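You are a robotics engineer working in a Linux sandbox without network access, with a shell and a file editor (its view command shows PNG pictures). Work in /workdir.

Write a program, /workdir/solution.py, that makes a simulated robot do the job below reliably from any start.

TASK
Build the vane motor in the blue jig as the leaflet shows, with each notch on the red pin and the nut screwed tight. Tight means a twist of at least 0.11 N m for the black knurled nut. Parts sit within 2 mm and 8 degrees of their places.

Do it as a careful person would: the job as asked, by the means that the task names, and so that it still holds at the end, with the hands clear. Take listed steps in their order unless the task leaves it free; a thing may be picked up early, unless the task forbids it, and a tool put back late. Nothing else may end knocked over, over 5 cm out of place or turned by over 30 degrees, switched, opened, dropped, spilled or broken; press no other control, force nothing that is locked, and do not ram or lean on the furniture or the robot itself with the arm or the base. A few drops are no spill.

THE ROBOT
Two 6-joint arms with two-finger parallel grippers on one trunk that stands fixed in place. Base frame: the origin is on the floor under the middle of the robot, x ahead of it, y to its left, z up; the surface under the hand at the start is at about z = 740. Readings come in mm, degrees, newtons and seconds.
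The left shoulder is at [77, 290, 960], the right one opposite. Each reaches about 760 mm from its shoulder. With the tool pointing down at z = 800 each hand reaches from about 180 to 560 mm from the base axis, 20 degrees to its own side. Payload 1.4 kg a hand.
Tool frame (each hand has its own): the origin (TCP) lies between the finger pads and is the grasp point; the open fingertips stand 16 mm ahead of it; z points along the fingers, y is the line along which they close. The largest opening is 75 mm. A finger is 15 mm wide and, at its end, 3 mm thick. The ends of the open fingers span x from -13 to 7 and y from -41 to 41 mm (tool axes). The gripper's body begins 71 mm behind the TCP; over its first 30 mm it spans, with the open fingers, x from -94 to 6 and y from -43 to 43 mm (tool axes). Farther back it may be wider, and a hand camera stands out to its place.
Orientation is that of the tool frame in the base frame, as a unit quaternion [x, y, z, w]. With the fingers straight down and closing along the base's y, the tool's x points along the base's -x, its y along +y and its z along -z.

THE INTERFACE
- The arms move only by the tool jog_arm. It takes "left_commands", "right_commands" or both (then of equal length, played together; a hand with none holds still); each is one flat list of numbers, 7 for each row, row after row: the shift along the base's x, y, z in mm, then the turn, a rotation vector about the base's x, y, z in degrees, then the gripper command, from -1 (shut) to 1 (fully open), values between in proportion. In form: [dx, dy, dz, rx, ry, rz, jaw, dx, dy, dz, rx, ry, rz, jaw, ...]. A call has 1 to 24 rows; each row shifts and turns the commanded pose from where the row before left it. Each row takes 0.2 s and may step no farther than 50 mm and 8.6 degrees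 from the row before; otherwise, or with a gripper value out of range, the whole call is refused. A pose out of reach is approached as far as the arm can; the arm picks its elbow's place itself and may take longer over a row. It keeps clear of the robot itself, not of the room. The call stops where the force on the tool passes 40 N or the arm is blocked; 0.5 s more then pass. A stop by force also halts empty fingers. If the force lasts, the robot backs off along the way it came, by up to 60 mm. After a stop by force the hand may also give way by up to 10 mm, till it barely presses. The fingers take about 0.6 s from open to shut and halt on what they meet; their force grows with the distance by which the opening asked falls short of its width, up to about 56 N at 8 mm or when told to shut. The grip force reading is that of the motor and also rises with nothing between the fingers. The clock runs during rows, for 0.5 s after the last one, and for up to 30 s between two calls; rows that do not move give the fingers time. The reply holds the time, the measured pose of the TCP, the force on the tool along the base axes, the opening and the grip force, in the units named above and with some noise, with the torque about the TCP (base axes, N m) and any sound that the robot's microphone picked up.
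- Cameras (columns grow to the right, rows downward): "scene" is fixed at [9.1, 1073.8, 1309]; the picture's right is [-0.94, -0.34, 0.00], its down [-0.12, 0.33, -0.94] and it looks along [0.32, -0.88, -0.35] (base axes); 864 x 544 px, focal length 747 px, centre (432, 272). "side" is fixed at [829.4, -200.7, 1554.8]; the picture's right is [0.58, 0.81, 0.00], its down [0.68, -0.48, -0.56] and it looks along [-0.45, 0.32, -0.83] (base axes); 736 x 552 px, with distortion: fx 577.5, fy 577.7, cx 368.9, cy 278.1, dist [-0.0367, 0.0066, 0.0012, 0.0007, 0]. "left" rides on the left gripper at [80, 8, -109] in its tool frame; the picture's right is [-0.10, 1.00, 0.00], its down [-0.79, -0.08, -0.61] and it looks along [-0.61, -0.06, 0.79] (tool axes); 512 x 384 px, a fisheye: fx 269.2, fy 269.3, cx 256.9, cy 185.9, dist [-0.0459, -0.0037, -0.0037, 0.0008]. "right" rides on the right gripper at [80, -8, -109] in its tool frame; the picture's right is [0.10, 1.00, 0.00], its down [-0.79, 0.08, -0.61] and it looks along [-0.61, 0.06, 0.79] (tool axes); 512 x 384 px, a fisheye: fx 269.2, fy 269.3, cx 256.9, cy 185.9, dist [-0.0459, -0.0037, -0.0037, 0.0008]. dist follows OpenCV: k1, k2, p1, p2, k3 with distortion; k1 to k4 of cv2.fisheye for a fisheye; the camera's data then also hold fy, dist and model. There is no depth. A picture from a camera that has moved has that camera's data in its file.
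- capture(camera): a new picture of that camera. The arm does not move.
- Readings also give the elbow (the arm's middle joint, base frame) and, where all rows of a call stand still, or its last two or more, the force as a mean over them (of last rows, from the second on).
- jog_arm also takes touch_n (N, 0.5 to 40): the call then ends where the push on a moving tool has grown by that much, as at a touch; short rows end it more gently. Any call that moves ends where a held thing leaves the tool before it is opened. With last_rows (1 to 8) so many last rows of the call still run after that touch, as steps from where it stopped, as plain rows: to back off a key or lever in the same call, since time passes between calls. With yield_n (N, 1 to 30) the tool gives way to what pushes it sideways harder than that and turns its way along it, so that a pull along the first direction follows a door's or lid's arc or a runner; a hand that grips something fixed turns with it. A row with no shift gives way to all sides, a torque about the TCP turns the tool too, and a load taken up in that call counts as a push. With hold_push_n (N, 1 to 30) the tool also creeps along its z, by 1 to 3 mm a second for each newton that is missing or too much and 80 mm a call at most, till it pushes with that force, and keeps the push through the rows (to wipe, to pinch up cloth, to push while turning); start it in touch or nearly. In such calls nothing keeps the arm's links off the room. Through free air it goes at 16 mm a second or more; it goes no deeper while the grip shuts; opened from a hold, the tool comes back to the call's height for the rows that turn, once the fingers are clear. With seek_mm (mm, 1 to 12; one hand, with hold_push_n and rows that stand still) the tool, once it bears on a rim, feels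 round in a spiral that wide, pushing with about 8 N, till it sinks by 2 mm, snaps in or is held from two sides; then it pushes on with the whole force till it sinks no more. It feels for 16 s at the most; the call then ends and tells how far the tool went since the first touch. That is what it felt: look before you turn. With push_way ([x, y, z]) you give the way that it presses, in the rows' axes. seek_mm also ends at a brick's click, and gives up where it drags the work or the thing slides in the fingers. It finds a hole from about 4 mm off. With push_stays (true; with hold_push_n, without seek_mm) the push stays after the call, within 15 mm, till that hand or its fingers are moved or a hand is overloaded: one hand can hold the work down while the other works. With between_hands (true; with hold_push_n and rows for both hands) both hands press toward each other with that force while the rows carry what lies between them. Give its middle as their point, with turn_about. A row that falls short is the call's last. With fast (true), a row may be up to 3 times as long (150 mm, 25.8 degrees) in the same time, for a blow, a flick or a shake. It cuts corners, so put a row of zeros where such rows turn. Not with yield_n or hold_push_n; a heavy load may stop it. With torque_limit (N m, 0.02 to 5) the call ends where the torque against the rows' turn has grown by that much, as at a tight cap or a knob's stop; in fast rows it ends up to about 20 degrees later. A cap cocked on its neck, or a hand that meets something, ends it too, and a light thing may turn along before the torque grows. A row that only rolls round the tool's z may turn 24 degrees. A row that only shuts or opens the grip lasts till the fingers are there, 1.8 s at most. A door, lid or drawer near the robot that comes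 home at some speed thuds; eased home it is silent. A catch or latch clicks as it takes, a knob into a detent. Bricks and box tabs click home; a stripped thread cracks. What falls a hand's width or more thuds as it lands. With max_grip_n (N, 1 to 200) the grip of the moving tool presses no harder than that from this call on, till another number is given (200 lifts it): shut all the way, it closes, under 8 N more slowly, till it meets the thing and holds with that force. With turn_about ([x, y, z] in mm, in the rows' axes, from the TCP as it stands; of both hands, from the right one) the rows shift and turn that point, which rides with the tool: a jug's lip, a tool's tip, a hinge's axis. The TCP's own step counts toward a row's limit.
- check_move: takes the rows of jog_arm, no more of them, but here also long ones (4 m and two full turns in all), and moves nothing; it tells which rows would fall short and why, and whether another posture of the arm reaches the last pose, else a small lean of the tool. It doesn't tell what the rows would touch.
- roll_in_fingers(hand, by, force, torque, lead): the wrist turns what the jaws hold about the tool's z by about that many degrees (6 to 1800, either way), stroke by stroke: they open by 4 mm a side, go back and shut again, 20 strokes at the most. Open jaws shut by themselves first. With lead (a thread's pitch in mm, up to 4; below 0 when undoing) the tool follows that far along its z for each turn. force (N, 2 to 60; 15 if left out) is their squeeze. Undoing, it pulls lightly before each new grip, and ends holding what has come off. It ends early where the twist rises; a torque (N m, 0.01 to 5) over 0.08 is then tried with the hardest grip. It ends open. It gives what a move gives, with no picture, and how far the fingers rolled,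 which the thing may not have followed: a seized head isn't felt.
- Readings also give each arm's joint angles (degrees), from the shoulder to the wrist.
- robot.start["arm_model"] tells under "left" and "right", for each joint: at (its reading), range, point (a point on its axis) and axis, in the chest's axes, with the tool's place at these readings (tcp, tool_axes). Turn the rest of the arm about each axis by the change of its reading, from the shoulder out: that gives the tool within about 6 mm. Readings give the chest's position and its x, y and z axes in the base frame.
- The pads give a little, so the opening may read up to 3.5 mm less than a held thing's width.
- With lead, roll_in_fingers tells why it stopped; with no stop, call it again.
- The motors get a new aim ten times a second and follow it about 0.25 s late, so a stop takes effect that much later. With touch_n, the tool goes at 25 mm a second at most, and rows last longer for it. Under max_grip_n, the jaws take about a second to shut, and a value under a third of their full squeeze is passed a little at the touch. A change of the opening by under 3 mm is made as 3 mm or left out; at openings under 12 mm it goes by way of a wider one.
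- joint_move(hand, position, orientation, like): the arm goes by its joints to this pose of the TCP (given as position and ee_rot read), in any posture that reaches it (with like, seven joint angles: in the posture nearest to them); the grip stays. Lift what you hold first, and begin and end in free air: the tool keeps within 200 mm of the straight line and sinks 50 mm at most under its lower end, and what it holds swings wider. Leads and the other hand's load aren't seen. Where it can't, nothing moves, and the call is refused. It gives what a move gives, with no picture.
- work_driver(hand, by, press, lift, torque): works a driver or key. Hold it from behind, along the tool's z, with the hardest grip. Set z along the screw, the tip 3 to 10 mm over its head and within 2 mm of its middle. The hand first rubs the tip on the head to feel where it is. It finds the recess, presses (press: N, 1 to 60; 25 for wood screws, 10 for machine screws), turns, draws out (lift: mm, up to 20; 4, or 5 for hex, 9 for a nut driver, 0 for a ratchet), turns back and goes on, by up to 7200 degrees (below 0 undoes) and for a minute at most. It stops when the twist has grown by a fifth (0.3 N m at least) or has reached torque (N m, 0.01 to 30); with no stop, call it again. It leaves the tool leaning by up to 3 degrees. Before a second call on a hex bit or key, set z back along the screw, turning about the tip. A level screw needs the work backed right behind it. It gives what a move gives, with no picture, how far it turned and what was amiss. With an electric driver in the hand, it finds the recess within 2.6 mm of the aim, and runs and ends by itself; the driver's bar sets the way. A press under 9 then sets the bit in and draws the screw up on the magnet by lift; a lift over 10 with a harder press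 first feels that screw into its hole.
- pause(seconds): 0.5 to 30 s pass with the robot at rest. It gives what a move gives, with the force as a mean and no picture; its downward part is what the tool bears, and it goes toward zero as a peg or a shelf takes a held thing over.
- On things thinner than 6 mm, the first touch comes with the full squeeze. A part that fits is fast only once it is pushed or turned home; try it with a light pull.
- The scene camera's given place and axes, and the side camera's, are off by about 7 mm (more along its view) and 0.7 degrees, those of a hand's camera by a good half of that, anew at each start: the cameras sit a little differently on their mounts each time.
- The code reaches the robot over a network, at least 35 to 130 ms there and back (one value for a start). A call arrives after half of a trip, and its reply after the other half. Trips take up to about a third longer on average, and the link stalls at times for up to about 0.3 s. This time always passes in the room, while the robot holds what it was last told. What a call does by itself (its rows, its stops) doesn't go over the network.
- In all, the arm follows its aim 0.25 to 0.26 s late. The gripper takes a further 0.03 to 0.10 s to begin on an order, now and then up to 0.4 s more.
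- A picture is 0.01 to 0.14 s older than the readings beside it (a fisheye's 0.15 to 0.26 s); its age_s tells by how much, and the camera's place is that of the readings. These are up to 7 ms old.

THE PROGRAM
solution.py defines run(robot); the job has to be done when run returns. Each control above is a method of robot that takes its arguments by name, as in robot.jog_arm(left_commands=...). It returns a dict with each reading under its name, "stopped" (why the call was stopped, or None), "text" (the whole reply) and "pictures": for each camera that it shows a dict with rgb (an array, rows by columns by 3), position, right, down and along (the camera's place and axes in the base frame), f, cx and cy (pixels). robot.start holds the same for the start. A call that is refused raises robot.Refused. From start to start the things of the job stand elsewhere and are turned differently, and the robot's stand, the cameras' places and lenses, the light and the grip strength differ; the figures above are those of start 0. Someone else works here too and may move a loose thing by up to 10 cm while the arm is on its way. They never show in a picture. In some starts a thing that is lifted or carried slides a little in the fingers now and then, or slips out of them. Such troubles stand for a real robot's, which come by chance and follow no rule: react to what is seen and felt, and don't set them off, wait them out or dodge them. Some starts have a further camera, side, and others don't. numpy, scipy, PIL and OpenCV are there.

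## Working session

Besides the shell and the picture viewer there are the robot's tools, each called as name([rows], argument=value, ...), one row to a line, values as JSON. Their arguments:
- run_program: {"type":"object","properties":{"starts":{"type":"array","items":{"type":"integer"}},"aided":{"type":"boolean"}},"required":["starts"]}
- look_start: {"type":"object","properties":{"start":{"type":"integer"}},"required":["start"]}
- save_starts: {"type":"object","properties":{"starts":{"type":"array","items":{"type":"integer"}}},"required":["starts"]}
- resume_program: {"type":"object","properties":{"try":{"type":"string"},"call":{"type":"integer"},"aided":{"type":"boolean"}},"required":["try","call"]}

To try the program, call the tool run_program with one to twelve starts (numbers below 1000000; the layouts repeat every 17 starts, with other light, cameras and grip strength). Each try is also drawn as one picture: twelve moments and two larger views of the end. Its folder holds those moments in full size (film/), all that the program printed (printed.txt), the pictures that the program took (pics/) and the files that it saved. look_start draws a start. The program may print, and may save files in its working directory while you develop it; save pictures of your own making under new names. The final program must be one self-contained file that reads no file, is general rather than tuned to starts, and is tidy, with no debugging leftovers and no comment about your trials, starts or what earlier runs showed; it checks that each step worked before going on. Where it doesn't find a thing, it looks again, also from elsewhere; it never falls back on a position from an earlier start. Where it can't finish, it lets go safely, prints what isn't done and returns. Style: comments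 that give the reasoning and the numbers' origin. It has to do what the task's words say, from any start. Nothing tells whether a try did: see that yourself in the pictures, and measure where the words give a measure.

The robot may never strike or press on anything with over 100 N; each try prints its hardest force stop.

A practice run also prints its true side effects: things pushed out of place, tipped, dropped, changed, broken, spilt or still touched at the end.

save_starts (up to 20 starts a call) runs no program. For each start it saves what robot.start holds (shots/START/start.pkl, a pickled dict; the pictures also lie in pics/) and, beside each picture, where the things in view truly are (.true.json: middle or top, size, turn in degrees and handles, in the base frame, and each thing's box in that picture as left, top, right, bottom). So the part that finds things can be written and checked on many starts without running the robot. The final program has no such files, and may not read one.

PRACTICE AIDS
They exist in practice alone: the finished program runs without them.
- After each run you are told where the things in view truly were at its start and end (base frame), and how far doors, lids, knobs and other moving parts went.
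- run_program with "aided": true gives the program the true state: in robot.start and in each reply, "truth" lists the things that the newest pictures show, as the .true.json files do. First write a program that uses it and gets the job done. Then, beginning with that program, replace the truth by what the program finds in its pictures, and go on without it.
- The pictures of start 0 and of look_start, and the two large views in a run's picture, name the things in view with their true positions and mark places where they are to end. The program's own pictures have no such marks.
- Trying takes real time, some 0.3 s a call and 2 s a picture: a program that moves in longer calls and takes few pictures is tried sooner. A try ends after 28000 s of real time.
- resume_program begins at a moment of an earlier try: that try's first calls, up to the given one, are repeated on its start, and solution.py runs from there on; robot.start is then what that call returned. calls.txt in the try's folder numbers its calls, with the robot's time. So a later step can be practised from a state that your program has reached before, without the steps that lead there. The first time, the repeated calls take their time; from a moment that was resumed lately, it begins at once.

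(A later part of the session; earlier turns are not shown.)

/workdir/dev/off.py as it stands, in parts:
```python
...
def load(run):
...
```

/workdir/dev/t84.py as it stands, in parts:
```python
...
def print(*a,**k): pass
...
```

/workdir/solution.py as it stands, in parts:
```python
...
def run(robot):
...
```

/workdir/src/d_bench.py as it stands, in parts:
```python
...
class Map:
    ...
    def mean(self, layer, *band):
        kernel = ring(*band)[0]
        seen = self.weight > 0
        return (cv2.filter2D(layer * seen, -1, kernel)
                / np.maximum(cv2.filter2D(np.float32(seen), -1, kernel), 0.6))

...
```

```bash
cd /workdir && cat dev/wrap.py; cat dev/off.py; sed -n 1,181p src/d_bench.py
```

```text
# ======== practice wrapper ========
import pickle as _pk, traceback as _tb, time as _time, io as _io
np.set_printoptions(suppress=True,linewidth=200)
class _Log:
    def __init__(s,robot): s.r=robot; s.start=robot.start; s.Refused=robot.Refused; s.log=[]; s.notes=[]; s.base=0; s.start0=robot.start
    def __getattr__(s,name):
        f=getattr(s.r,name)
        def g(**k):
            r=f(**k); s.log.append((name,k,r)); return r
        return g
for _k,_v in (('UP_NUT',UPTURNED[NUT]),('UP_LOW',UPTURNED[LOWER_PLATE]),('UP_UPP',UPTURNED[UPPER_PLATE]),('RIM_LOW',ON_RIM[LOWER_PLATE]),('RIM_UPP',ON_RIM[UPPER_PLATE])): globals()[_k]=_v
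del _v
Thing.strayed=False; Kinematics.span=75; Way.taking=0; Job.moves=0
_NAMED={k:v for k,v in globals().items() if isinstance(v,Shape) or v is ENDWISE or (isinstance(v,type) and v.__module__==Shape.__module__)}
def _named(): return _NAMED
class _P(_pk.Pickler):
    def persistent_id(s,o):
        if o is LOG: return 'LOG'
        if isinstance(o,(Shape,type,Part)): return next((k for k,v in _named().items() if v is o),None)
    def reducer_override(s,o):
        import copyreg
        if any(type(o) is v for v in _named().values()) and not isinstance(o,Shape): return (copyreg._reconstructor,(type(o),object,None),o.__dict__)
        return NotImplemented
class _U(_pk.Unpickler):
    def persistent_load(s,k): return globals()[k]
def checkpoint(job):
    with open('ck_%d.pkl'%(LOG.base+len(LOG.log)),'wb') as f: _P(f).dump((job,LOG.start0))
def resumed(robot):
    import base64,zlib
    job,LOG.start0=_U(_io.BytesIO(zlib.decompress(base64.b64decode(RESUME[1])))).load(); LOG.base=RESUME[0]
    for a in job.arms: a.refused=getattr(a,'refused',[])
    if 'patch' in globals(): patch(job)
    return job
_run=run
def run(robot):
    global LOG
    LOG=_Log(robot); t=_time.process_time()
    LOG.start0={k:({c:{a:b for a,b in p.items() if a!='rgb'} for c,p in v.items()} if k=='pictures' else v) for k,v in robot.start.items()}
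    try: _run(LOG)
    except BaseException: _tb.print_exc()
    print('calls',len(LOG.log),'cpu %.0f'%(_time.process_time()-t))
    _pk.dump((LOG.start0,LOG.log,LOG.notes),open('log.pkl','wb'))
import pickle,time,sys,glob,re
for f in sorted(glob.glob('/workdir/src/*.py')): exec(compile(open(f).read(),f,'exec'))
np.set_printoptions(precision=2,suppress=True,linewidth=200)
for _k,_v in (('UP_NUT',UPTURNED[NUT]),('UP_LOW',UPTURNED[LOWER_PLATE]),('UP_UPP',UPTURNED[UPPER_PLATE]),('RIM_LOW',ON_RIM[LOWER_PLATE]),('RIM_UPP',ON_RIM[UPPER_PLATE])): globals()[_k]=_v
Thing.strayed=False; Kinematics.span=75; Kinematics.refused=[]
def load(run):
    st,log,notes=pickle.load(open(f'/workdir/runs/{run}/log.pkl','rb'))
    class R: start=st
    arms=[Arm(R,h) for h in('left','right')]; pics=[]
    for i,(name,k,r) in enumerate(log):
        if name=='capture':
            A=arms[k['camera']=='right']; p=Picture(A,r['pictures'][A.hand]); p.call=i+1; pics.append(p)
        elif 'left_position' in r:
            for A in arms: A.note(r)
    return st,log,notes,arms,pics
def draw(p,items,centre=None,half=90,scale=4,gamma=.7):
    if centre is None: x0,y0,x1,y1=0,0,512,280
    else:
        u=p.project(np.array(centre,float)[None])[0]; x0=int(np.clip(u[0]-half,0,512-2*half)); y0=int(np.clip(u[1]-half,0,384-2*half)); x1,y1=x0+2*half,y0+2*half
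    im=cv2.resize(((p.rgb[y0:y1,x0:x1]/255)**gamma*255).astype(np.uint8),None,fx=scale,fy=scale,interpolation=cv2.INTER_CUBIC)
    for k,(sh,fr,*bl) in enumerate(items):
        P=usable_edges(sh,fr,p,bl[0] if bl else ())[0]
        for u in p.project(carry(fr,P))[::2]: cv2.circle(im,tuple(int(v) for v in np.round((u-[x0,y0]+.5)*scale-.5)),1,[(255,0,255),(0,255,0),(255,255,0)][k%3],-1)
    return im
def save(ims,cols,name='/workdir/pics/f.png'):
    ims=list(ims)
    while len(ims)%cols: ims.append(ims[0]*0)
    cv2.imwrite(name,np.vstack([np.hstack(ims[i:i+cols]) for i in range(0,len(ims),cols)])[...,::-1])
import io
def ck(run,n):
    n=max(c for c in (int(re.findall(r'ck_(\d+)',f)[0]) for f in glob.glob(f'/workdir/runs/{run}/ck_*')) if c<=n)
    class U(pickle.Unpickler):
        def persistent_load(s,k): return globals().get(k)
    return U(open(f'/workdir/runs/{run}/ck_{n}.pkl','rb')).load()[0]
def pictures_of(run,job,first=0,last=10**6):
    st,log,notes=pickle.load(open(f'/workdir/runs/{run}/log.pkl','rb')); pics={}
    for i,(name,k,r) in enumerate(log):
        if name=='capture':
            if first<=i+1<=last: A=job.arms[k['camera']=='right']; pics[i+1]=Picture(A,r['pictures'][A.hand]); pics[i+1].truth=r.get('truth')
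        elif 'left_position' in r and i<last:
            for A in job.arms: A.note(r)
    return log,notes,pics
def scatter(x,y,title,xr,yr,c=None,size=(400,330)):
    im=np.full((size[1],size[0],3),255,np.uint8); P=lambda a,b:(int((a-xr[0])/(xr[1]-xr[0])*size[0]),int((yr[1]-b)/(yr[1]-yr[0])*size[1]))
    for v in np.arange(np.ceil(xr[0]),xr[1]): cv2.line(im,P(v,yr[0]),P(v,yr[1]),(220,)*3 if v else (120,)*3)
    for v in np.arange(np.ceil(yr[0]*2)/2,yr[1],.5): cv2.line(im,P(xr[0],v),P(xr[1],v),(220,)*3 if v else (120,)*3)
    for i,(a,b) in enumerate(zip(x,y)):
        t=0.5 if c is None else float(np.clip(c[i],0,1)); cv2.circle(im,P(a,b),2,(int(255*t),int(160*(1-abs(2*t-1))),int(255*(1-t))),-1)
    cv2.putText(im,title,(4,14),0,.5,(0,0,0),1); cv2.rectangle(im,(0,0),(size[0]-1,size[1]-1),(0,0,0)); return im
SURVEYS={s:glob.glob(f'/workdir/runs/01[56]_start{102+s}')[0].split('/')[-1] for s in range(17)}
def things_of(truths):
    T={}
    for tr in truths:
        for t in (tr or []): T[(t['name'],round(t['centre'][0]/6),round(t['centre'][1]/6))]=t
    out=[]
    for (n,*_),t in T.items():
        c=t['centre']
        sh={'ball bearing':BEARING,'black knurled nut':NUT,'bronze end plate':LOWER_PLATE if t.get('tilt',0)>90 else UPPER_PLATE,'dark motor cylinder':CYLINDER,'slotted rotor':ROTOR,'fibre vane':VANE,'nylon parts holder':HOLDER}.get(n)
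        if sh and not any(o.shape is sh and np.hypot(*(o.frame[:2,3]-c[:2]))<5 for o in out): out.append(Thing(sh,upright(c[0],c[1],744 if sh is VANE else 740,t['yaw']+(-90 if sh is HOLDER else 180))@pose((-29*(sh is HOLDER),0,0))))
    return out
def surveyed(s):
    run=SURVEYS[s]; st,log,notes=pickle.load(open(f'/workdir/runs/{run}/log.pkl','rb')); job=ck(run,len(log)); b=job.bench
    b.holder=b.loose[0]; P=np.concatenate([carry(t.frame,t.shape.points) for t in b.things()]); b.corners=np.array([P.min(0),P.max(0)])
    for t in b.loose:
        if not hasattr(t,'slot'): t.slot=None
        t.balked=[]
    for a in job.arms: a.bend=29
    b.edge=b.calibration.jig[1,3]+178; job.spanner=None; job.failures=0
    return job
class _L:
    log=[]; notes=[]; base=0
LOG=_L
def drawfit(p,shape,frame,box=(0,0,512,280),scale=3,blockers=(),gamma=.8):
    x0,y0,x1,y1=box
    im=cv2.resize(((p.rgb[y0:y1,x0:x1]/255)**gamma*255).astype(np.uint8),None,fx=scale,fy=scale,interpolation=cv2.INTER_CUBIC)
    P,T,S=usable_edges(shape,frame,p,blockers); px,n,_=p.across(carry(frame,P),T@frame[:3,:3].T); off,st=p.nearest_edges(px,n,3)
    c=lambda u:tuple(int(v) for v in np.round((u-[x0,y0]+.5)*scale-.5))
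    for u,nn,o,s in zip(px,n,off,st):
        if s>0: cv2.line(im,c(u),c(u+nn*o*3),(0,0,255),1)
        cv2.circle(im,c(u),1,(0,200,0) if s>0 and abs(o)<.8 else (255,0,255),-1)
    return im
# ---------------------------------------------------------------- finding things, and calibrating on the jig

CELL = 1.5  # of the maps of the bench
GRID = np.stack(np.meshgrid(np.arange(100, 760, CELL), np.arange(-440, 440, CELL), [0.0],
                            indexing='ij'), -1)[:, :, 0]
ON_BENCH = spread([6, 6, 2.5], [0.6, 0.6, 6])  # doubt about a thing that stands on the bench


def ring(inner, outer, length=0, yaw=0):
    """A kernel that averages over a ring, or with a length over a band round a line."""
    line = np.arange(-int((outer + length / 2) / CELL), int((outer + length / 2) / CELL) + 1) * CELL
    place = (line[:, None] + 1j * line) * np.exp(-1j * np.radians(yaw))
    distance = np.hypot(np.maximum(np.abs(place.real) - length / 2, 0), place.imag)
    kernel = (distance >= inner) & (distance <= outer)
    return np.float32(kernel / kernel.sum()), np.angle(place)


class Map:
    """A picture laid onto the level plane at some height over the bench.

    Colours are logarithms relative to the green bench's, so light and colour cast drop out.
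    """

    def __init__(self, picture, height):
        pixels = picture.project(GRID + UP * (TABLE + height))
        self.rgb = sample(picture.rgb, pixels)
        # What lies far off or at a slant is too coarse to count much.
        far = np.linalg.norm(GRID + UP * TABLE - picture.camera[:3, 3], axis=2)
        self.weight = sample(picture.free, pixels) * np.float32(np.minimum(300 / far, 1) ** 4)
        colour = np.log(self.rgb + 8)
        near = self.weight > 0.5 * self.weight.max()
        if near.any():
            green = 2 * colour[..., 1] - colour[..., 0] - colour[..., 2]
            colour -= np.median(colour[near & (green >= np.percentile(green[near], 75))], axis=0)
        self.light = colour.mean(2)
        self.warm = colour[..., 0] - colour[..., 2]
        self.red = np.float32(self.rgb[..., 0] > 1.45 * self.rgb[..., 1])
        self.fibre = self.red * (self.light > -0.9)  # the red-brown furniture has -1.1 and less
        self.white = (self.light > 0.45) * (1 - self.red)
        self.bare = np.float32((self.light < 0.45) & (np.abs(self.warm) < 0.2))
        self.edges = edge_field(self.rgb, 0.8)

    def mean(self, layer, *band):
        kernel = ring(*band)[0]
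        seen = self.weight > 0
        return (cv2.filter2D(layer * seen, -1, kernel)
                / np.maximum(cv2.filter2D(np.float32(seen), -1, kernel), 0.6))

    def circle(self, radius):
        """Near 1 at the middle of a circular edge of this radius."""
        kernel, angle = ring(radius - CELL / 2, radius + CELL / 2)
        edges = self.edges * (self.weight > 0)[..., None]
        return -(cv2.filter2D(edges[..., 0], -1, np.float32(kernel * np.cos(2 * angle)))
                 - cv2.filter2D(edges[..., 1], -1, np.float32(kernel * np.sin(2 * angle))))


# For each shape: the height of its top face, and how much each place of a map looks like it.
# The holder is a white bar with a little red on it. The rotor's slots are edges that
# run across a circle of 14 mm, and so count below zero.
LOOKS = {
    JIG: (15, lambda m: ramp(m.mean(m.warm, 50, 75) - m.mean(m.warm, 0, 40), 0.1, 1.5)),
    HOLDER: (15, lambda m: np.max([m.mean(m.white + m.red, 0, 20, 105, yaw) - m.mean(m.white, 34, 44, 105, yaw)
                                   for yaw in range(0, 180, 12)], axis=0)
             * np.interp(m.mean(m.red, 0, 62), [0, 0.006, 0.15, 0.3], [0, 1, 1, 0])),
    LOWER_PLATE: (10, lambda m: m.circle(29) * ramp(m.mean(m.warm, 17, 26), 0.1, 0.4)),
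    BEARING: (8, lambda m: m.circle(14) * ramp(m.mean(m.warm, 8.5, 11.5) - m.mean(m.warm, 17, 22), 0, 0.2)
              * ramp(m.mean(m.warm, 17, 25), 0.6, 0.3)),
    CYLINDER: (24, lambda m: (m.circle(29) + cv2.dilate(m.circle(22.4), np.ones((3, 3)))) / 2
               * ramp(m.mean(np.abs(m.warm), 17, 27), 0.5, 0.2)),
    ROTOR: (49.5, lambda m: (m.circle(19.7) - m.circle(14)) * ramp(np.abs(m.mean(m.warm, 8, 18)), 0.6, 0.3)),
    FALLEN: (22, lambda m: 1.5 * m.mean(np.linalg.norm(m.edges, axis=2), 0, 22)
             * ramp(np.abs(m.mean(m.warm, 0, 15)), 0.6, 0.3)),
    VANE: (23, lambda m: ramp(m.mean(m.fibre, 0, 4), 0.1, 0.5) * ramp(m.mean(m.red, 25, 35), 0.3, 0.1)),
    FLAT: (4, lambda m: m.mean(m.fibre, 0, 6)),
    NUT: (16, lambda m: m.circle(13.4) * ramp(m.mean(m.light, 0, 12), 0.1, -0.4)),
    LYING: (14, lambda m: ramp(m.mean(m.light, 22, 30) - m.mean(m.light, 0, 9), 0, 1.5)),
}
LOOKS[UPPER_PLATE], LOOKS[PROPPED] = LOOKS[LOWER_PLATE], LOOKS[FALLEN]


def candidates(shape, pictures, count, taken=()):
    """The places that look most like the shape in all the pictures together."""
    height, likeness = LOOKS[shape]
    score = weight = 0
    for picture in pictures:
        view = Map(picture, height)
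        like = likeness(view)
        if shape.radius < 45:  # the leaflet's drawings of parts have no bench round them
            like = like * ramp(view.mean(view.bare, 32, 48), 0.15, 0.4)
        # The widening lets pictures agree that are a few millimetres at odds.
        score = score + cv2.dilate(np.float32(like), np.ones((3, 3))) * view.weight
        weight = weight + view.weight
    score = cv2.GaussianBlur(score / (weight + 0.3), (0, 0), 1.2)
    for thing in taken:
        if thing.frame[2, 3] < TABLE + 7:
            score[thing.shape.covers(carry(inverse(thing.frame), GRID))] = 0
    places = []
    while len(places) < count and score.max() > 0.1:
        place = GRID.reshape(-1, 3)[score.argmax()]
        places.append((score.max(), upright(*place[:2], TABLE)))
        score[np.linalg.norm(GRID - place, axis=2) < min(1.6 * shape.radius, 70)] = 0
    return places


class Calibration:
    """Works out both arms' errors, and the jig's place, from pictures of the jig and the fingers."""

    def __init__(self, arms):
        self.arms, self.jig, self.sightings = arms, None, []

    def add(self, picture, fit, of_jig):
        seen = inverse(picture.camera) @ fit.frame
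        # Neighbouring samples err alike, hence 1.5 pixels where each is good to a fifth.
        noise = 1.5 ** 2 * np.linalg.inv(fit.information + np.diag(1 / spread(50, 20) ** 2))
        self.sightings.append((picture.arm, picture.joints, seen, noise, of_jig))
        for _ in range(2 if len(self.sightings) > 12 else 4):
            self.improve()
        picture.locate()

    def improve(self):
        """One Gauss-Newton step for the errors of both arms and the jig's x, y and yaw."""
        size = len(ERROR_SIZES)
        prior = 1 / np.r_[ERROR_SIZES, ERROR_SIZES, 100, 100, 1] ** 2
        normal = np.diag(prior)
        pull = -prior * np.r_[self.arms[0].errors, self.arms[1].errors, 0, 0, 0]
        for arm, joints, seen, noise, of_jig in self.sightings:
            tool = arm.truly(joints)
            camera = tool @ arm.eye()
            thing = camera @ seen
            slopes = np.zeros((6, len(prior)))
            own = slopes[:, size * self.arms.index(arm):]
            own[:, EYE] = lever(thing[:3, 3] - camera[:3, 3]) @ np.kron(np.eye(2), tool[:3, :3])
            if of_jig:
                turns = lever(thing[:3, 3] - tool[:3, 3]) @ arm.chain(arm.true_joints(joints))[1]
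                own[:, OFFSET], own[:, SAG], own[:3, BASE] = turns, turns * arm.levers(joints), np.eye(3)
                slopes[[0, 1, 5], [-3, -2, -1]] = -1
                noise = noise + np.radians(0.15) ** 2 * turns @ turns.T  # the joints' play
            error = gap(thing, self.jig if of_jig else tool)
            weight = np.linalg.inv(noise + np.diag(spread(0.25, 0.1) ** 2))
            normal += slopes.T @ weight @ slopes
            pull += slopes.T @ weight @ error
        step = np.linalg.solve(normal, pull)
        for arm, change in zip(self.arms, (step[:size], step[size:-3])):
            arm.errors = arm.errors + change
        if self.jig is not None:
            self.jig = moved(self.jig, np.r_[step[-3:-1], 0, 0, 0, step[-1]])

    def views_of_jig(self, arm):
        return sum(seer is arm and of_jig for seer, *_, of_jig in self.sightings)

    def see_fingers(self, picture):
        """The open fingers' outline tells where the camera sits on the hand."""
        picture.locate()
        guesses = [picture.tool @ pose((x, y, 0)) for x in (-3, 0, 3) for y in (-3, 0, 3)]
        fit = best_fit(picture.fingers, guesses, picture, spread(4, 0.5), reach=6)
        if fit.support > 0.6:
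            self.add(picture, fit, False)

    def find_jig(self, picture):
        """Looks for the jig anywhere in a picture. It has a support over 0.8, its drawing on the leaflet 0.5."""
        picture.locate()
        for _, place in candidates(JIG, [picture], 2):
            found = search(JIG, place, picture, 15, 2.5, range(0, 180, 5))[:2]
            fit = best_fit(JIG, [frame @ upright(0, 0, 0, yaw) for frame in found for yaw in (0, 180)],
                           picture, spread(15, 3), reach=6)
            pin = picture.colours(carry(fit.frame, [[*RED_PIN, z] for z in range(30, 62, 4)]))
            if fit.count > 200 and fit.support > 0.7 and (pin[:, 0] > 1.15 * pin[:, 1]).mean() > 0.6:
                return upright(*fit.frame[:2, 3], TABLE, yaw_of(fit.frame))
        return None

    def see_jig(self, picture):
        """Fits the jig near its known place; an arm's first picture may have it 50 mm off."""
        picture.locate()
        if picture.shows(carry(self.jig, JIG.points)).mean() > 0.5:
            span, yaws = (14, (0,)) if self.views_of_jig(picture.arm) else (50, (-5, 0, 5))
            fit = best_fit(JIG, search(JIG, self.jig, picture, span, 2.5, yaws)[:2], picture, spread(15, 3), reach=6)
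            print('   cal', picture.arm.hand, fit.count, round(fit.support, 2), report(gap(self.jig, fit.frame)))  # DEBUG
            if fit.count > 200 and fit.support > 0.6:
                self.add(picture, fit, True)
```

```bash
cd /workdir && cat src/b_vision.py
```

```text
# ---------------------------------------------------------------- pictures

def sample(image, pixels, kind=cv2.INTER_LINEAR):
    """The image at a two-dimensional array of pixel positions; zero outside it."""
    return cv2.remap(image, pixels.astype(np.float32), None, kind)


def edge_field(image, blur):
    """Per pixel the cosine and sine of twice the gradient's angle, faded where it is weak."""
    smooth = cv2.GaussianBlur(image, (0, 0), blur)
    dx, dy = (cv2.Sobel(smooth, cv2.CV_32F, *order, scale=1 / 8) for order in ((1, 0), (0, 1)))
    xx, yy, xy = (dx * dx).sum(2), (dy * dy).sum(2), (dx * dy).sum(2)
    return np.dstack([xx - yy, 2 * xy]) / (xx + yy + 12)[..., None]


class Picture:
    """One picture of a hand camera. Its place follows the arm's newest calibration."""

    def __init__(self, arm, data):
        self.arm, self.lens = arm, data
        self.rgb = data['rgb'].astype(np.float32)
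        self.joints = arm.joints
        self.fingers = Fingers(arm.opening)
        self.edges = edge_field(self.rgb, 0.9)
        self.free = self.free_part()
        self.locate()

    def locate(self):
        self.tool = self.arm.truly(self.joints)
        self.camera = self.tool @ self.arm.eye()

    def free_part(self):
        """1 where neither the gripper (all rows from 268 on) nor the lens's rim shows."""
        rows, columns = np.indices(self.rgb.shape[:2])
        hidden = (rows > 268) | (np.hypot(columns - self.lens['cx'], rows - self.lens['cy']) > 262)
        hidden = hidden.astype(np.uint8)
        for side in (1, -1):
            corners = self.through_lens(carry(inverse(self.arm.eye()), self.fingers.corners(side)))
            for k in range(0, len(corners) - 3, 3):
                cv2.fillConvexPoly(hidden, cv2.convexHull(np.int32(corners[k:k + 6].round())), 1)
        hidden[[0, -1]] = hidden[:, [0, -1]] = 1
        return 1 - cv2.dilate(hidden, np.ones((5, 5))).astype(np.float32)

    def drift(self, earlier):
        """By how many pixels the scene has moved since an earlier picture."""
        before, now = (np.uint8(picture.rgb.mean(2)) for picture in (earlier, self))
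        corners = cv2.goodFeaturesToTrack(before, 60, 0.02, 8, mask=np.uint8(self.free))
        if corners is None:
            return 0
        found = cv2.calcOpticalFlowPyrLK(before, now, corners, None)[0]
        return np.percentile(np.linalg.norm(found - corners, axis=2), 70)  # a held thing stays put

    def through_lens(self, points):
        radius = np.hypot(points[..., 0], points[..., 1]) + 1e-9
        angle = np.minimum(np.arctan2(radius, points[..., 2]), 1.4)
        scale = angle * np.polyval([*self.lens['dist'][::-1], 1], angle * angle) / radius
        return np.stack([self.lens['f'] * scale * points[..., 0] + self.lens['cx'],
                         self.lens['fy'] * scale * points[..., 1] + self.lens['cy']], -1)

    def project(self, points):
        return self.through_lens(carry(inverse(self.camera), points))

    def shows(self, points):
        return sample(self.free, self.project(points)[None])[0] > 0.9

    def colours(self, points):
        return sample(self.rgb, self.project(points)[None])[0]

    def red(self, points):
        """Which points show the vanes' red: 1.7 to 2.4 times their green, where bronze has 1.2."""
        colours = self.colours(points)
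        return (colours[:, 0] > 1.45 * colours[:, 1]) & self.shows(points)

    def in_view(self, points, blockers):
        """Which points none of the blockers hides."""
        free = np.ones(len(points), bool)
        for thing in blockers:
            if free.any():
                local = inverse(thing.frame)
                free[free] = ~thing.shape.hides(carry(local, points[free]), carry(local, self.camera[:3, 3]))
        return free

    def across(self, points, tangents):
        """Pixels of edge points, the edges' normals there, and the pixels per mm along them."""
        pixels = self.project(points)
        along = (self.project(points + 0.01 * tangents) - pixels) / 0.01
        length = np.linalg.norm(along, axis=1) + 1e-9
        return pixels, along[:, ::-1] * [1, -1] / length[:, None], length

    def nearest_edges(self, pixels, normals, reach):
        """How far along each normal the likeliest edge lies, and how strong it is."""
        steps = np.arange(-reach - 1, reach + 1.01, 0.5)
        line = pixels[:, None] + normals[:, None] * steps[:, None]
        profile = sum(sample(self.rgb, line + k * normals[:, None, ::-1] * [1, -1], cv2.INTER_CUBIC)
                      for k in (-1, 0, 1)) / 3
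        change = (profile[:, 3:] - profile[:, :-3]) / 1.5
        slope = np.linalg.norm(change, axis=2)
        before, peak, after = slope[:, :-2], slope[:, 1:-1], slope[:, 2:]
        strength = np.where((peak > before) & (peak >= after) & (peak > 3.5), peak, 0)
        offset = steps[1:-4] + 0.75 + np.clip(
            0.25 * (before - after) / np.minimum(before - 2 * peak + after, -1e-6), -0.5, 0.5)
        # The lens spreads the brighter side over the darker one by up to a quarter pixel.
        offset += 0.17 * np.sign(change.sum(2))[:, 1:-1] * np.minimum(strength / 40, 1.5)
        merit = strength / (strength + 10) * np.exp(-0.5 * (offset / (0.6 * reach)) ** 2)
        best = np.arange(len(pixels)), merit.argmax(1)
        return offset[best], strength[best]


def usable_edges(shape, frame, picture, blockers):
    """The shape's edge samples that nothing hides and no neighbouring edge blurs."""
    points, tangents, source = shape.seen_from(carry(inverse(frame), picture.camera[:3, 3]))
    world = carry(frame, points)
    good = picture.shows(world) | isinstance(shape, Fingers)
    good[good] = picture.in_view(world[good], blockers)
    pixels, normals, length = picture.across(world[good], tangents[good] @ frame[:3, :3].T)
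    aside = np.abs(normals @ pixels.T - (normals * pixels).sum(1)[:, None])
    close = np.linalg.norm(pixels[:, None] - pixels, axis=2) ** 2 - aside ** 2 < 1.6 ** 2
    blurred = (close & (aside > 0.7) & (aside < 2.8)).any(1)
    # From afar that leaves too little of a bearing, but its rings blur alike on all sides.
    good[good] = ~(blurred & (blurred.sum() < 0.6 * len(blurred))) & (length > 0.3)
    return points[good], tangents[good], source[good]


class Fit:
    """Pulls a shape from a guessed pose onto the edges in some pictures.

    doubt holds the guess's six standard deviations along the given axes. The
    results are frame, information (of the pictures alone, for one pixel of
    noise), count of samples, and support, the share of them that found an edge.
    """

    def __init__(self, shape, guess, pictures, doubt, axes=np.eye(3), blockers=(), reach=4):
        turn = np.kron(np.eye(2), axes)
        prior = turn @ np.diag(1 / doubt ** 2) @ turn.T
        self.frame = guess
        for number, pixels in enumerate((reach, reach, 3, 2, 2)):
            if number % 2 == 0:
                edges = [usable_edges(shape, self.frame, p, blockers) for p in pictures]
            rows = [self.measure(p, *e, pixels) for p, e in zip(pictures, edges) if len(e[0])]
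            rows = np.concatenate(rows) if rows else np.zeros((0, 9))
            slopes, offset, strength, self.source = rows[:, :6], *rows[:, 6:].T
            twist = np.zeros(6)
            for width in (0.5 * pixels, 0.3 * pixels, 0.2 * pixels):
                weight = strength / (strength + 15) / (1 + ((offset - slopes @ twist) / width) ** 2)
                self.information = slopes.T * weight @ slopes
                twist = np.linalg.solve(self.information + prior,
                                        slopes.T @ (weight * offset) + prior @ gap(self.frame, guess))
            self.frame = moved(self.frame, twist)
        self.found = (strength > 0) & (np.abs(offset - slopes @ twist) < 0.8)
        self.count = len(rows)
        self.support = self.found.sum() / (self.count + 5)

    def measure(self, picture, points, tangents, source, reach):
        world = carry(self.frame, points)
        pixels, normals, _ = picture.across(world, tangents @ self.frame[:3, :3].T)
        slopes = np.stack([((picture.project(world + 0.01 * way) - pixels) * normals).sum(1) / 0.01
                           for way in np.eye(3)], 1)
        return np.column_stack([slopes, np.cross(world - self.frame[:3, 3], slopes),
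                                *picture.nearest_edges(pixels, normals, reach), source])

    def support_of(self, prism):
        own = self.source == prism
        return self.found[own].sum() / (own.sum() + 3)


def best_fit(shape, guesses, picture, doubt, **options):
    """Edges lie a few pixels apart, so a fit may catch on the wrong one; several starts cure that."""
    return max((Fit(shape, guess, [picture], doubt, **options) for guess in guesses),
               key=lambda fit: fit.support)


def search(shape, guess, picture, span, step, yaws=(0,), most=120):
    """Poses round the guess, one for each yaw, the best match of the outline first."""
    line = np.linspace(-span, span, 2 * int(span / step) + 1)
    shifts = np.stack(np.meshgrid(line, line, [0]), -1).reshape(-1, 3)
    results = []
    for yaw in yaws:
        frame = guess @ upright(0, 0, 0, yaw)
        points, tangents = (rows[::len(rows) // most + 1]
                            for rows in shape.profile(carry(inverse(frame), picture.camera[:3, 3])))
        points = carry(frame, points)
        x, y = picture.across(points, tangents @ frame[:3, :3].T)[1].T
        pixels = picture.project(points + shifts[:, None])
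        free = sample(picture.free, pixels)
        agreement = (sample(picture.edges, pixels) * np.c_[x * x - y * y, 2 * x * y]).sum(2)
        score = (agreement * free).sum(1) / (free.sum(1) + len(points) / 4)  # a glimpse is not a match
        results.append((score.max(), pose(shifts[score.argmax()]) @ frame))
    return [frame for _, frame in sorted(results, key=lambda result: -result[0])]


def streaks(frame, picture):
    """How the brightness varies along a fallen rotor's +x end: by 0.05 to 0.25 on the thread, 0.02 on the square."""
    eye = (carry(inverse(frame), picture.camera[:3, 3]) - 19.7 * UP) * [0, 1, 1]
    eye /= np.linalg.norm(eye)
    line = np.linspace([27.5, 0, 19.7], [35.5, 0, 19.7], 17) + 3.8 * eye
    strips = [carry(frame, line + np.cross(eye, [aside, 0, 0])) for aside in (-1.5, 0, 1.5)]
    if not picture.shows(np.concatenate(strips)).all():
        return 0.035  # a hidden end speaks for neither
    return np.mean([np.log(picture.colours(strip).mean(1) + 10).std() for strip in strips])


def to_notch(frame, picture, otherwise):
    """A plate's frame, turned to where the picture shows its notch, or else as the other frame is.

    The notch has too few edge samples for a fit, but over its 13 degrees the colour at the
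    rim differs from that of the face just inside: by 0.3 and more, against 0.15 by chance.
    """
    angles = np.arange(-180, 180, 0.5)
    rings = [carry(frame, hoop(radius, 10, angles)) for radius in (22, 23, 25.7, 26.6, 27.5)]
    colours = np.log([picture.colours(points) + 10 for points in rings])
    change = np.linalg.norm(colours[2:] - colours[:2].mean(0), axis=2).mean(0)
    change /= change + 0.3
    plain = 1.6 * (uniform_filter1d(change, 25, mode='wrap') - uniform_filter1d(change, 67, mode='wrap'))
    hidden = uniform_filter1d(1.0 * ~picture.shows(rings[-1]), 41, mode='wrap') > 0.01
    plain = uniform_filter1d(plain, 5, mode='wrap') * ~hidden
    print('   notch', angles[plain.argmax()], round(plain.max(), 2), 'before', round(yaw_of(inverse(frame) @ otherwise), 1))  # DEBUG
    yaw = angles[plain.argmax()] if plain.max() > 0.24 else yaw_of(inverse(frame) @ otherwise)
    return frame @ upright(0, 0, 0, yaw)
```

```bash
cd /workdir && grep -n "def \|^class " src/f_survey.py; sed -n '/def check(/,/def check_nut/p' src/f_survey.py; sed -n '/def update(/,/^    def [a-z_]*(self.*/p' src/f_survey.py | head -40; ls runs/*/log.pkl | wc -l; ls -d runs/0[2-4]* | sed 's/_start.*//' | uniq -c | tr '\n' ' '; df -h /workdir | tail -1
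```

```text
11:def own_pose(arm, x, y, z, yaw, lean):
15:def best_views(thing, pictures, blockers):
17:    def merit(picture):
24:def locate(shape, guess, picture, span, yaws=(0,), blockers=()):
26:    def fits(guesses):
39:        def sign(fit):
49:def all_yaws(shape):
56:class Bench:
59:    def __init__(self, arms):
66:    def stack(self, jig):
70:    def things(self, but=None):
74:    def obstacles(self, but=None):
82:    def park(self, arm):
86:    def call(self, arm):
90:    def tour(self, arm, views):
103:    def calibrate(self, arm, views):
121:    def views_of(self, arm, target, count):
138:    def spot(self, sought, pictures, weak, lost=None):
157:    def judge(shape, score, place, pictures, others):
177:    def pocket(self, plate, pictures):
187:    def survey(self):
198:    def take_stock(self, pictures, last):
225:    def widen(self, things):
229:    def brown_table(self, pictures):
239:    def update(self, thing, frame):
251:    def check(self, thing, picture, span, turned=False):
277:    def check_plate(self, plate, picture):
294:    def check_nut(self, nut, picture):
301:    def check_round(self, thing, picture):
309:    def seek(self, thing):
325:    def stops(self, thing):
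    def check(self, thing, picture, span, turned=False):
        """Fits a thing again near its known place, and tells whether it is there."""
        may_lean = thing.strayed and thing.shape.standing in PLATES and not thing.shape.on_side
        if may_lean:
            self.check_plate(thing, picture)
        if thing is self.holder or thing.slot is not None:
            # The holder's long edges fix a vane far better than its own short ones do.
            vanes = [vane for vane in self.loose if vane.slot is not None]
            shape = Shape('holder', *HOLDER.prisms, *(Prism((4, 10), 4, 27, (vane.slot, 0)) for vane in vanes))
            others = [other for other in self.things(self.holder) if other not in vanes]
            thing, fit = self.holder, locate(shape, self.holder.frame, picture, span,
                                             (-6, -3, 0, 3, 6) if turned else (0,), others)
        else:
            shape = NUT if turned and thing.shape is UPTURNED[NUT] else thing.shape  # the boss shows only near by
            fit = locate(shape, thing.frame, picture, span, all_yaws(shape) if turned else (0,), self.things(thing))
        print('   check', thing.shape.name, fit.count, round(fit.support, 2), report(gap(thing.frame, fit.frame)), 'z', round(fit.frame[2, 3], 1), 'notch', round(fit.support_of(NOTCH), 2))  # DEBUG
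        there = fit.support > 0.55 and fit.count > max(20, thing.shape.radius)  # a glimpse does not fix a large thing
        if turned and thing.shape is CYLINDER:  # a faint notch is believed only where it was seen before
            as_before = abs(yaw_of(inverse(thing.frame) @ fit.frame)) < 10
            there &= fit.support > 0.65 and (fit.support_of(NOTCH) > 0.2 or as_before)
        if there and may_lean and tilt_of(fit.frame) > 4:
            thing.frame = fit.frame
        elif there:
            self.update(thing, fit.frame)
        return there

    def check_plate(self, plate, picture):
        """Finds which face of a plate is up, and whether one side of it rests on a neighbour."""
        others = self.things(plate)
        fit = locate(LOWER_PLATE, plate.frame, picture, 16, blockers=others)
        top = fit.frame @ pose(10 * UP)
        sight = picture.camera[:3, 3] - top[:3, 3]  # along this a guess can rise and still match the picture
        guesses = [moved(top, tilt * np.r_[29 * sight / sight[2], axis]) @ pose(-10 * UP)
                   for tilt in (0.15, 0.33) for axis in hoop(1, 0, range(0, 360, 60))]
        leaning = best_fit(LOWER_PLATE, guesses, picture, spread([4, 4, 2.5], 5), blockers=others)
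        print('   plate', round(fit.support, 2), round(tilt_of(fit.frame), 1), 'leaning', round(leaning.support, 2), round(tilt_of(leaning.frame), 1), leaning.frame[:3, 3].round(1))  # DEBUG
        fit = leaning if leaning.support > fit.support + 0.1 else fit
        if fit.support > 0.55:
            plate.frame, standing = fit.frame, plate.shape.standing
            print('   pocket', round(self.pocket(plate, [picture]), 2))  # DEBUG
            right = (self.pocket(plate, [picture]) > 0.17) == (standing is UPPER_PLATE)
            plate.shape = standing if right else UPTURNED[standing]

    def check_nut(self, nut, picture):
    def update(self, thing, frame):
        """Stands a thing upright at a fitted pose, by the least turn that its symmetry allows."""
        if isinstance(thing.shape, Fallen) and tilt_of(frame) > 22:
            spin = upright(0, 0, 0, np.degrees(np.arctan2(frame[2, 1], frame[2, 0])))  # a swing leaves x on top
            thing.shape, frame = thing.shape.better, frame @ spin @ thing.shape.righted
        period = 360 if thing is self.holder else PARTS[thing.shape].period
        turn = wrapped(yaw_of(frame) - yaw_of(thing.frame), period) if period else 0
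        thing.frame = upright(*frame[:3, 3], yaw_of(thing.frame) + turn)
        for vane in self.loose:
            if vane.slot is not None:
                vane.frame = self.holder.frame @ upright(vane.slot, 0, 4, 90)

    def check(self, thing, picture, span, turned=False):
164
      2 runs/020       2 runs/021       1 runs/022       1 runs/023       1 runs/024       4 runs/025       6 runs/026       1 runs/027       4 runs/028       6 runs/029       8 runs/030       1 runs/031      12 runs/032       1 runs/033      12 runs/034      12 runs/035       1 runs/036       1 runs/037       1 runs/038       1 runs/039       1 runs/040       1 runs/041       1 runs/042       1 runs/043       1 runs/044      12 runs/045       1 runs/046      12 runs/047       1 runs/048       1 runs/049 /dev/vda        252G   19G   63G  24% /
```

```bash
cd /workdir && cat > dev/t98.py <<'E'
"""believed against true place of a held vane over the rotor"""
import re,glob,sys,numpy as np,pickle
from multiprocessing import Pool
def one(run):
    out=[]
    try: T=open(run+'/trace.txt').read(); s,log,notes=pickle.load(open(run+'/log.pkl','rb'))
    except: return out
    heads=[(int(m[2]),m[0]) for m in re.finditer(r'== (\w[\w ]*?) call (\d+).*',T)]
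    if not heads or heads[0][0]>80: return out
    axis=None
    for n,k,r in log:
        for t in r.get('truth') or []:
            if 'rotor' in t['name'] and t['centre'][2]==786: axis=np.array(t['centre'][:2])
    if axis is None: return out
    J={n[1]:n[3] for n in notes if n[0]=='jig'}; H={n[1]:n[3] for n in notes if n[0]=='held' and n[2]=='vane'}
    for (c,h),(c2,_) in zip(heads,heads[1:]+[(len(log),'')]):
        m=re.match(r'== vane call (\d+) (\w+) \((\S+), (\S+)\).* at \[\s*(\S+)\s+(\S+)\s*\] to .* yaws \[(\S+), (\S+)\]',h)
        if not m: continue
        seq=[];last=None;final=None
        for i in range(c+1,c2+1):
            tr=log[i-1][2].get('truth')
            if log[i-1][0]!='capture' or not tr: continue
            V=[t for t in tr if 'vane' in t['name'] and np.hypot(*(np.array(t['centre'][:2])-axis))<25]
            hi=[t for t in V if t['centre'][2]>787]
            if hi and i in J and i in H:
                b=np.linalg.inv(J[i])@H[i]; cam=np.linalg.inv(J[i])[:3,3]; p=b[:3,3]+11.5*b[:3,2]
                to=lambda v:np.array([-v[1],v[0],v[2]])
                last=hi[0]; seq.append((i,to(p),np.r_[np.array(last['centre'][:2])-axis,last['centre'][2]-740],to(cam),last['tilt']))
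            elif last and not hi:
                lo=[t for t in V if np.hypot(*(np.array(t['centre'][:2])-last['centre'][:2]))<6]
                if lo: final=np.array(lo[0]['centre'][:2])-axis; break
        if seq: out.append(dict(run=run[5:],call=c,hand=m[2],lean=int(m[3]),across=float(m[4]),at=(float(m[5]),float(m[6])),yaws=(int(m[7]),int(m[8])),seq=seq,final=final,axis=axis))
    return out
if __name__=='__main__':
    runs=sorted(r for a in sys.argv[1:] for r in glob.glob('runs/'+a+'*'))
    with Pool(3) as p: D=sum(p.map(one,runs,1),[])
    pickle.dump(D,open('/tmp/held_vanes.pkl','wb')); print(len(D))
E
time python3 dev/t98.py 03 04 05
cat > dev/t99.py <<'E'
import pickle,numpy as np,collections
np.set_printoptions(precision=2,suppress=True,linewidth=200)
D=pickle.load(open('/tmp/held_vanes.pkl','rb'))
G=collections.defaultdict(list)
for d in D:
    e=[]
    for i,b,t,cam,tilt in d['seq']:
        if tilt>2: continue
        u=cam[:2]-b[:2]; u/=np.linalg.norm(u); e.append([(t-b)[:2]@u,(t-b)[:2]@[-u[1],u[0]],(t-b)[2]])
    if e: d['bias']=np.mean(e,0); G[d['lean'],d['across'],d['hand']].append(d['bias'])
for k in sorted(G): print(k,len(G[k]),np.mean(G[k],0),np.std(G[k],0))
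E
python3 dev/t99.py
```

```text
289
(-8, 3.0, 'right') 4 [-0.19  0.22 -0.32] [0.09 0.18 0.48]
(-8, 6.0, 'right') 5 [-0.03  0.05 -0.25] [0.21 0.28 0.83]
(0, 3.0, 'left') 82 [ 0.23 -0.09  0.17] [0.47 0.31 0.91]
(0, 6.0, 'left') 11 [ 0.03  0.   -0.75] [0.69 0.21 0.5 ]
(0, 6.0, 'right') 4 [-0.15 -0.07 -0.73] [0.25 0.09 0.15]
(8, 3.0, 'right') 13 [0.53 0.11 1.09] [0.39 0.23 0.62]
(8, 6.0, 'left') 35 [ 0.1  -0.04  0.47] [0.63 0.26 1.16]
(16, 6.0, 'left') 24 [ 0.27 -0.08  0.27] [0.36 0.25 0.76]
(16, 6.0, 'right') 14 [0.57 0.12 0.46] [0.36 0.21 0.38]
(24, -5.0, 'left') 28 [0.72 0.1  0.46] [0.6  0.24 0.61]
(24, -5.0, 'right') 9 [0.46 0.14 0.38] [0.28 0.26 0.3 ]
(24, -3.0, 'left') 9 [-0.13 -0.17 -0.47] [0.64 0.18 0.65]
(24, 6.0, 'right') 5 [0.6  0.23 0.61] [0.29 0.23 0.28]
(30, -5.0, 'left') 2 [ 1.2  -0.18  0.97] [0.57 0.03 0.28]
(30, -5.0, 'right') 26 [ 1.03 -0.06  0.37] [0.44 0.3  0.44]
(36, -5.0, 'right') 7 [ 1.41 -0.18  0.57] [0.28 0.41 0.48]
(36, -3.0, 'right') 10 [0.92 0.19 0.73] [0.24 0.21 0.61]
real	0m6.500s
user	0m3.515s
sys	0m6.405s
```

```bash
cd /workdir && cat > dev/t100.py <<'E'
import pickle,numpy as np,collections
np.set_printoptions(precision=1,suppress=True,linewidth=200)
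D=pickle.load(open('/tmp/held_vanes.pkl','rb'))
C=collections.Counter(); rows=[]
for d in D:
    if d['final'] is None: continue
    i,b,t,cam,tilt=d['seq'][-1]
    u=d['final']/np.linalg.norm(d['final']); az=round(np.degrees(np.arctan2(u[1],u[0]))/90)*90%360
    ch=round(np.linalg.norm(d['final'])-t[:2]@u); C[az,ch]+=1
    rows.append((b[:2]@u,t[:2]@u,np.linalg.norm(d['final']),az,t[2]-45.5))
    if abs(ch)>=2: print(d['run'],d['call'],d['hand'],d['lean'],d['across'],'az',az,'believed %.1f true %.1f final %.1f rise %.0f tilt %d'%(b[:2]@u,t[:2]@u,np.linalg.norm(d['final']),t[2]-45.5,tilt),'side %.1f'%(b[:2]@[-u[1],u[0]]),len(d['seq']))
print(sorted(C.items()))
R=np.array(rows)
for az in (0,90,180,270):
    r=R[R[:,3]==az]; print(az,len(r),'believed',r[:,0].mean().round(2),r[:,0].std().round(2),'true',r[:,1].mean().round(2),'final',r[:,2].mean().round(2),'>16.5:',(r[:,2]>16.5).sum(),'rise',np.percentile(r[:,4],[5,50,95]))
E
python3 dev/t100.py
```

```text
030_start177 175 right 30 -5.0 az 270 believed 16.4 true 17.0 final 19.0 rise 20 tilt 1 side 0.1 3
032_start201 226 left 0 3.0 az 90 believed 15.2 true 14.0 final 16.0 rise 22 tilt 1 side 0.0 7
034_start218 117 left 8 6.0 az 270 believed 14.6 true 15.0 final 17.0 rise 18 tilt 1 side 0.7 3
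047_start254 223 left 0 3.0 az 0 believed 14.0 true 14.0 final 17.0 rise 18 tilt 1 side -0.1 3
050_start267 215 left 16 6.0 az 0 believed 15.0 true 16.0 final 14.0 rise 18 tilt 1 side -0.6 4
050_start272 139 left 8 6.0 az 0 believed 14.2 true 14.0 final 16.0 rise 20 tilt 2 side 0.5 5
[((0, -2), 1), ((0, -1), 2), ((0, 0), 61), ((0, 1), 6), ((0, 2), 1), ((0, 3), 1), ((90, -1), 4), ((90, 0), 49), ((90, 1), 18), ((90, 2), 1), ((180, -1), 7), ((180, 0), 58), ((180, 1), 8), ((270, -1), 4), ((270, 0), 57), ((270, 1), 9), ((270, 2), 2)]
0 72 believed 14.49 0.91 true 14.18 final 14.28 >16.5: 1 rise [14.5 17.5 20.5]
90 72 believed 15.06 0.87 true 14.67 final 14.9 >16.5: 1 rise [12.5 18.5 21. ]
180 73 believed 15.55 0.9 true 16.32 final 16.34 >16.5: 30 rise [15.5 18.5 20.5]
270 72 believed 14.76 0.95 true 15.11 final 15.24 >16.5: 13 rise [12.1 16.5 19.5]
```

```bash
cd /workdir && cat > dev/t101.py <<'E'
import pickle,numpy as np,collections
np.set_printoptions(precision=2,suppress=True,linewidth=200)
D=pickle.load(open('/tmp/held_vanes.pkl','rb'))
rows=[]
for d in D:
    e=[]
    for i,b,t,cam,tilt in d['seq']:
        if tilt>2: continue
        u=cam[:2]-b[:2]; u/=np.linalg.norm(u); t=t+[0,0.3,0]; e.append([(t-b)[:2]@u,(t-b)[:2]@[-u[1],u[0]],(t-b)[2]])
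    if e:
        d['bias']=np.mean(e,0); d['lay']=int(d['run'].split('start')[1])%17
        rows.append(d)
for d in sorted(rows,key=lambda d:(d['lean'],d['across'],d['hand'],d['lay'])):
    if d['lean']>=24 and d['hand']=='left': print(d['run'],d['lay'],d['hand'],d['lean'],d['across'],d['at'],d['yaws'],d['bias'],len(d['seq']))
X=np.array([[1,d['lean'],d['hand']=='right',d['across']<0] for d in rows],float); y=np.array([d['bias'][0] for d in rows])
for cols in ([0,1],[1],[0,1,2],[0,1,2,3]):
    c=np.linalg.lstsq(X[:,cols],y,rcond=None)[0]; print(cols,c.round(3),(y-X[:,cols]@c).std().round(3))
E
python3 dev/t101.py
```

```text
030_start175 5 left 24 -5.0 (445.0, -7.0) (-75, 0) [-0.03 -0.5   0.61] 3
032_start209 5 left 24 -5.0 (444.0, -8.0) (-76, 0) [ 0.87 -0.14  0.32] 3
035_start226 5 left 24 -5.0 (448.0, -5.0) (-75, 0) [ 1.2  -0.05  0.06] 3
045_start243 5 left 24 -5.0 (443.0, -7.0) (-75, 0) [ 0.61 -0.18 -0.14] 3
047_start260 5 left 24 -5.0 (442.0, -10.0) (-76, 0) [ 0.72 -0.47  0.5 ] 3
030_start180 10 left 24 -5.0 (378.0, -129.0) (-81, -1) [ 0.43 -0.37 -0.23] 3
034_start214 10 left 24 -5.0 (378.0, -128.0) (-81, -1) [0.22 0.12 0.2 ] 3
035_start231 10 left 24 -5.0 (413.0, -125.0) (-81, 0) [ 0.4  -0.21 -0.1 ] 3
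045_start248 10 left 24 -5.0 (413.0, -126.0) (-81, 0) [-0.3  -0.15  0.83] 3
050_start265 10 left 24 -5.0 (379.0, -131.0) (-81, -1) [ 0.65 -0.12  0.28] 3
034_start215 11 left 24 -5.0 (382.0, -142.0) (-94, -3) [ 0.77 -0.23 -0.23] 3
035_start232 11 left 24 -5.0 (382.0, -142.0) (-93, -3) [ 0.86 -0.16  0.49] 4
045_start249 11 left 24 -5.0 (348.0, -139.0) (-93, -3) [1.02 0.28 0.32] 3
050_start266 11 left 24 -5.0 (311.0, -137.0) (-93, -2) [ 0.43 -0.05  0.22] 3
034_start216 12 left 24 -5.0 (495.0, 23.0) (-83, 2) [ 0.81 -0.04  0.33] 3
035_start233 12 left 24 -5.0 (426.0, 16.0) (-83, 1) [ 0.16 -0.39  0.72] 3
045_start250 12 left 24 -5.0 (425.0, 14.0) (-83, 1) [ 0.8  -0.28  0.21] 3
050_start267 12 left 24 -5.0 (494.0, 23.0) (-83, 1) [ 0.95 -0.77  0.12] 3
034_start217 13 left 24 -5.0 (459.0, 33.0) (-89, 0) [ 0.87 -0.58  0.41] 3
035_start234 13 left 24 -5.0 (462.0, 33.0) (-89, 0) [ 0.28 -0.04  0.73] 3
047_start251 13 left 24 -5.0 (458.0, 33.0) (-89, 0) [ 1.   -0.23  0.6 ] 3
050_start268 13 left 24 -5.0 (462.0, 32.0) (-89, 0) [ 1.04 -0.08  0.73] 3
032_start201 14 left 24 -5.0 (526.0, -13.0) (-75, -1) [ 0.57 -0.17  0.27] 3
034_start218 14 left 24 -5.0 (493.0, -20.0) (-75, -1) [ 0.88 -0.65  0.26] 3
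047_start252 14 left 24 -5.0 (351.0, 5.0) (0, -1) [3.27 0.07 3.18] 3
050_start269 14 left 24 -5.0 (493.0, -22.0) (-75, -2) [ 0.47 -0.34  1.17] 3
032_start203 16 left 24 -5.0 (382.0, -7.0) (-80, 2) [0.88 0.01 0.49] 3
034_start220 16 left 24 -5.0 (383.0, -6.0) (-80, 2) [1.12 0.05 0.46] 3
030_start180 10 left 24 -3.0 (346.0, -141.0) (-81, -92) [ 1.21  0.31 -1.66] 4
034_start214 10 left 24 -3.0 (345.0, -134.0) (-81, -91) [ 0.06 -0.33 -0.6 ] 5
035_start231 10 left 24 -3.0 (346.0, -139.0) (-81, -91) [-0.28 -0.2  -0.8 ] 5
045_start248 10 left 24 -3.0 (345.0, -140.0) (-81, -91) [ 0.44 -0.24 -0.62] 3
050_start265 10 left 24 -3.0 (346.0, -140.0) (-81, -92) [-0.57 -0.21 -0.61] 21
034_start218 14 left 24 -3.0 (526.0, -12.0) (-75, -91) [ 0.76 -0.13 -0.87] 3
047_start252 14 left 24 -3.0 (527.0, -12.0) (-75, -92) [-0.41 -0.03  0.68] 3
050_start269 14 left 24 -3.0 (526.0, -12.0) (-75, -94) [-0.62 -0.2   0.12] 7
050_start271 16 left 24 -3.0 (382.0, -4.0) (-80, 2) [ 0.62 -0.61  0.15] 3
030_start169 16 left 30 -5.0 (282.0, -24.0) (-80, 1) [ 0.65 -0.45  1.26] 3
047_start254 16 left 30 -5.0 (284.0, -25.0) (-80, 2) [ 1.79 -0.5   0.69] 3
[0, 1] [0.12 0.02] 0.474
[1] [0.03] 0.478
[0, 1, 2] [0.12 0.02 0.06] 0.474
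[0, 1, 2, 3] [0.13 0.02 0.07 0.12] 0.473
```

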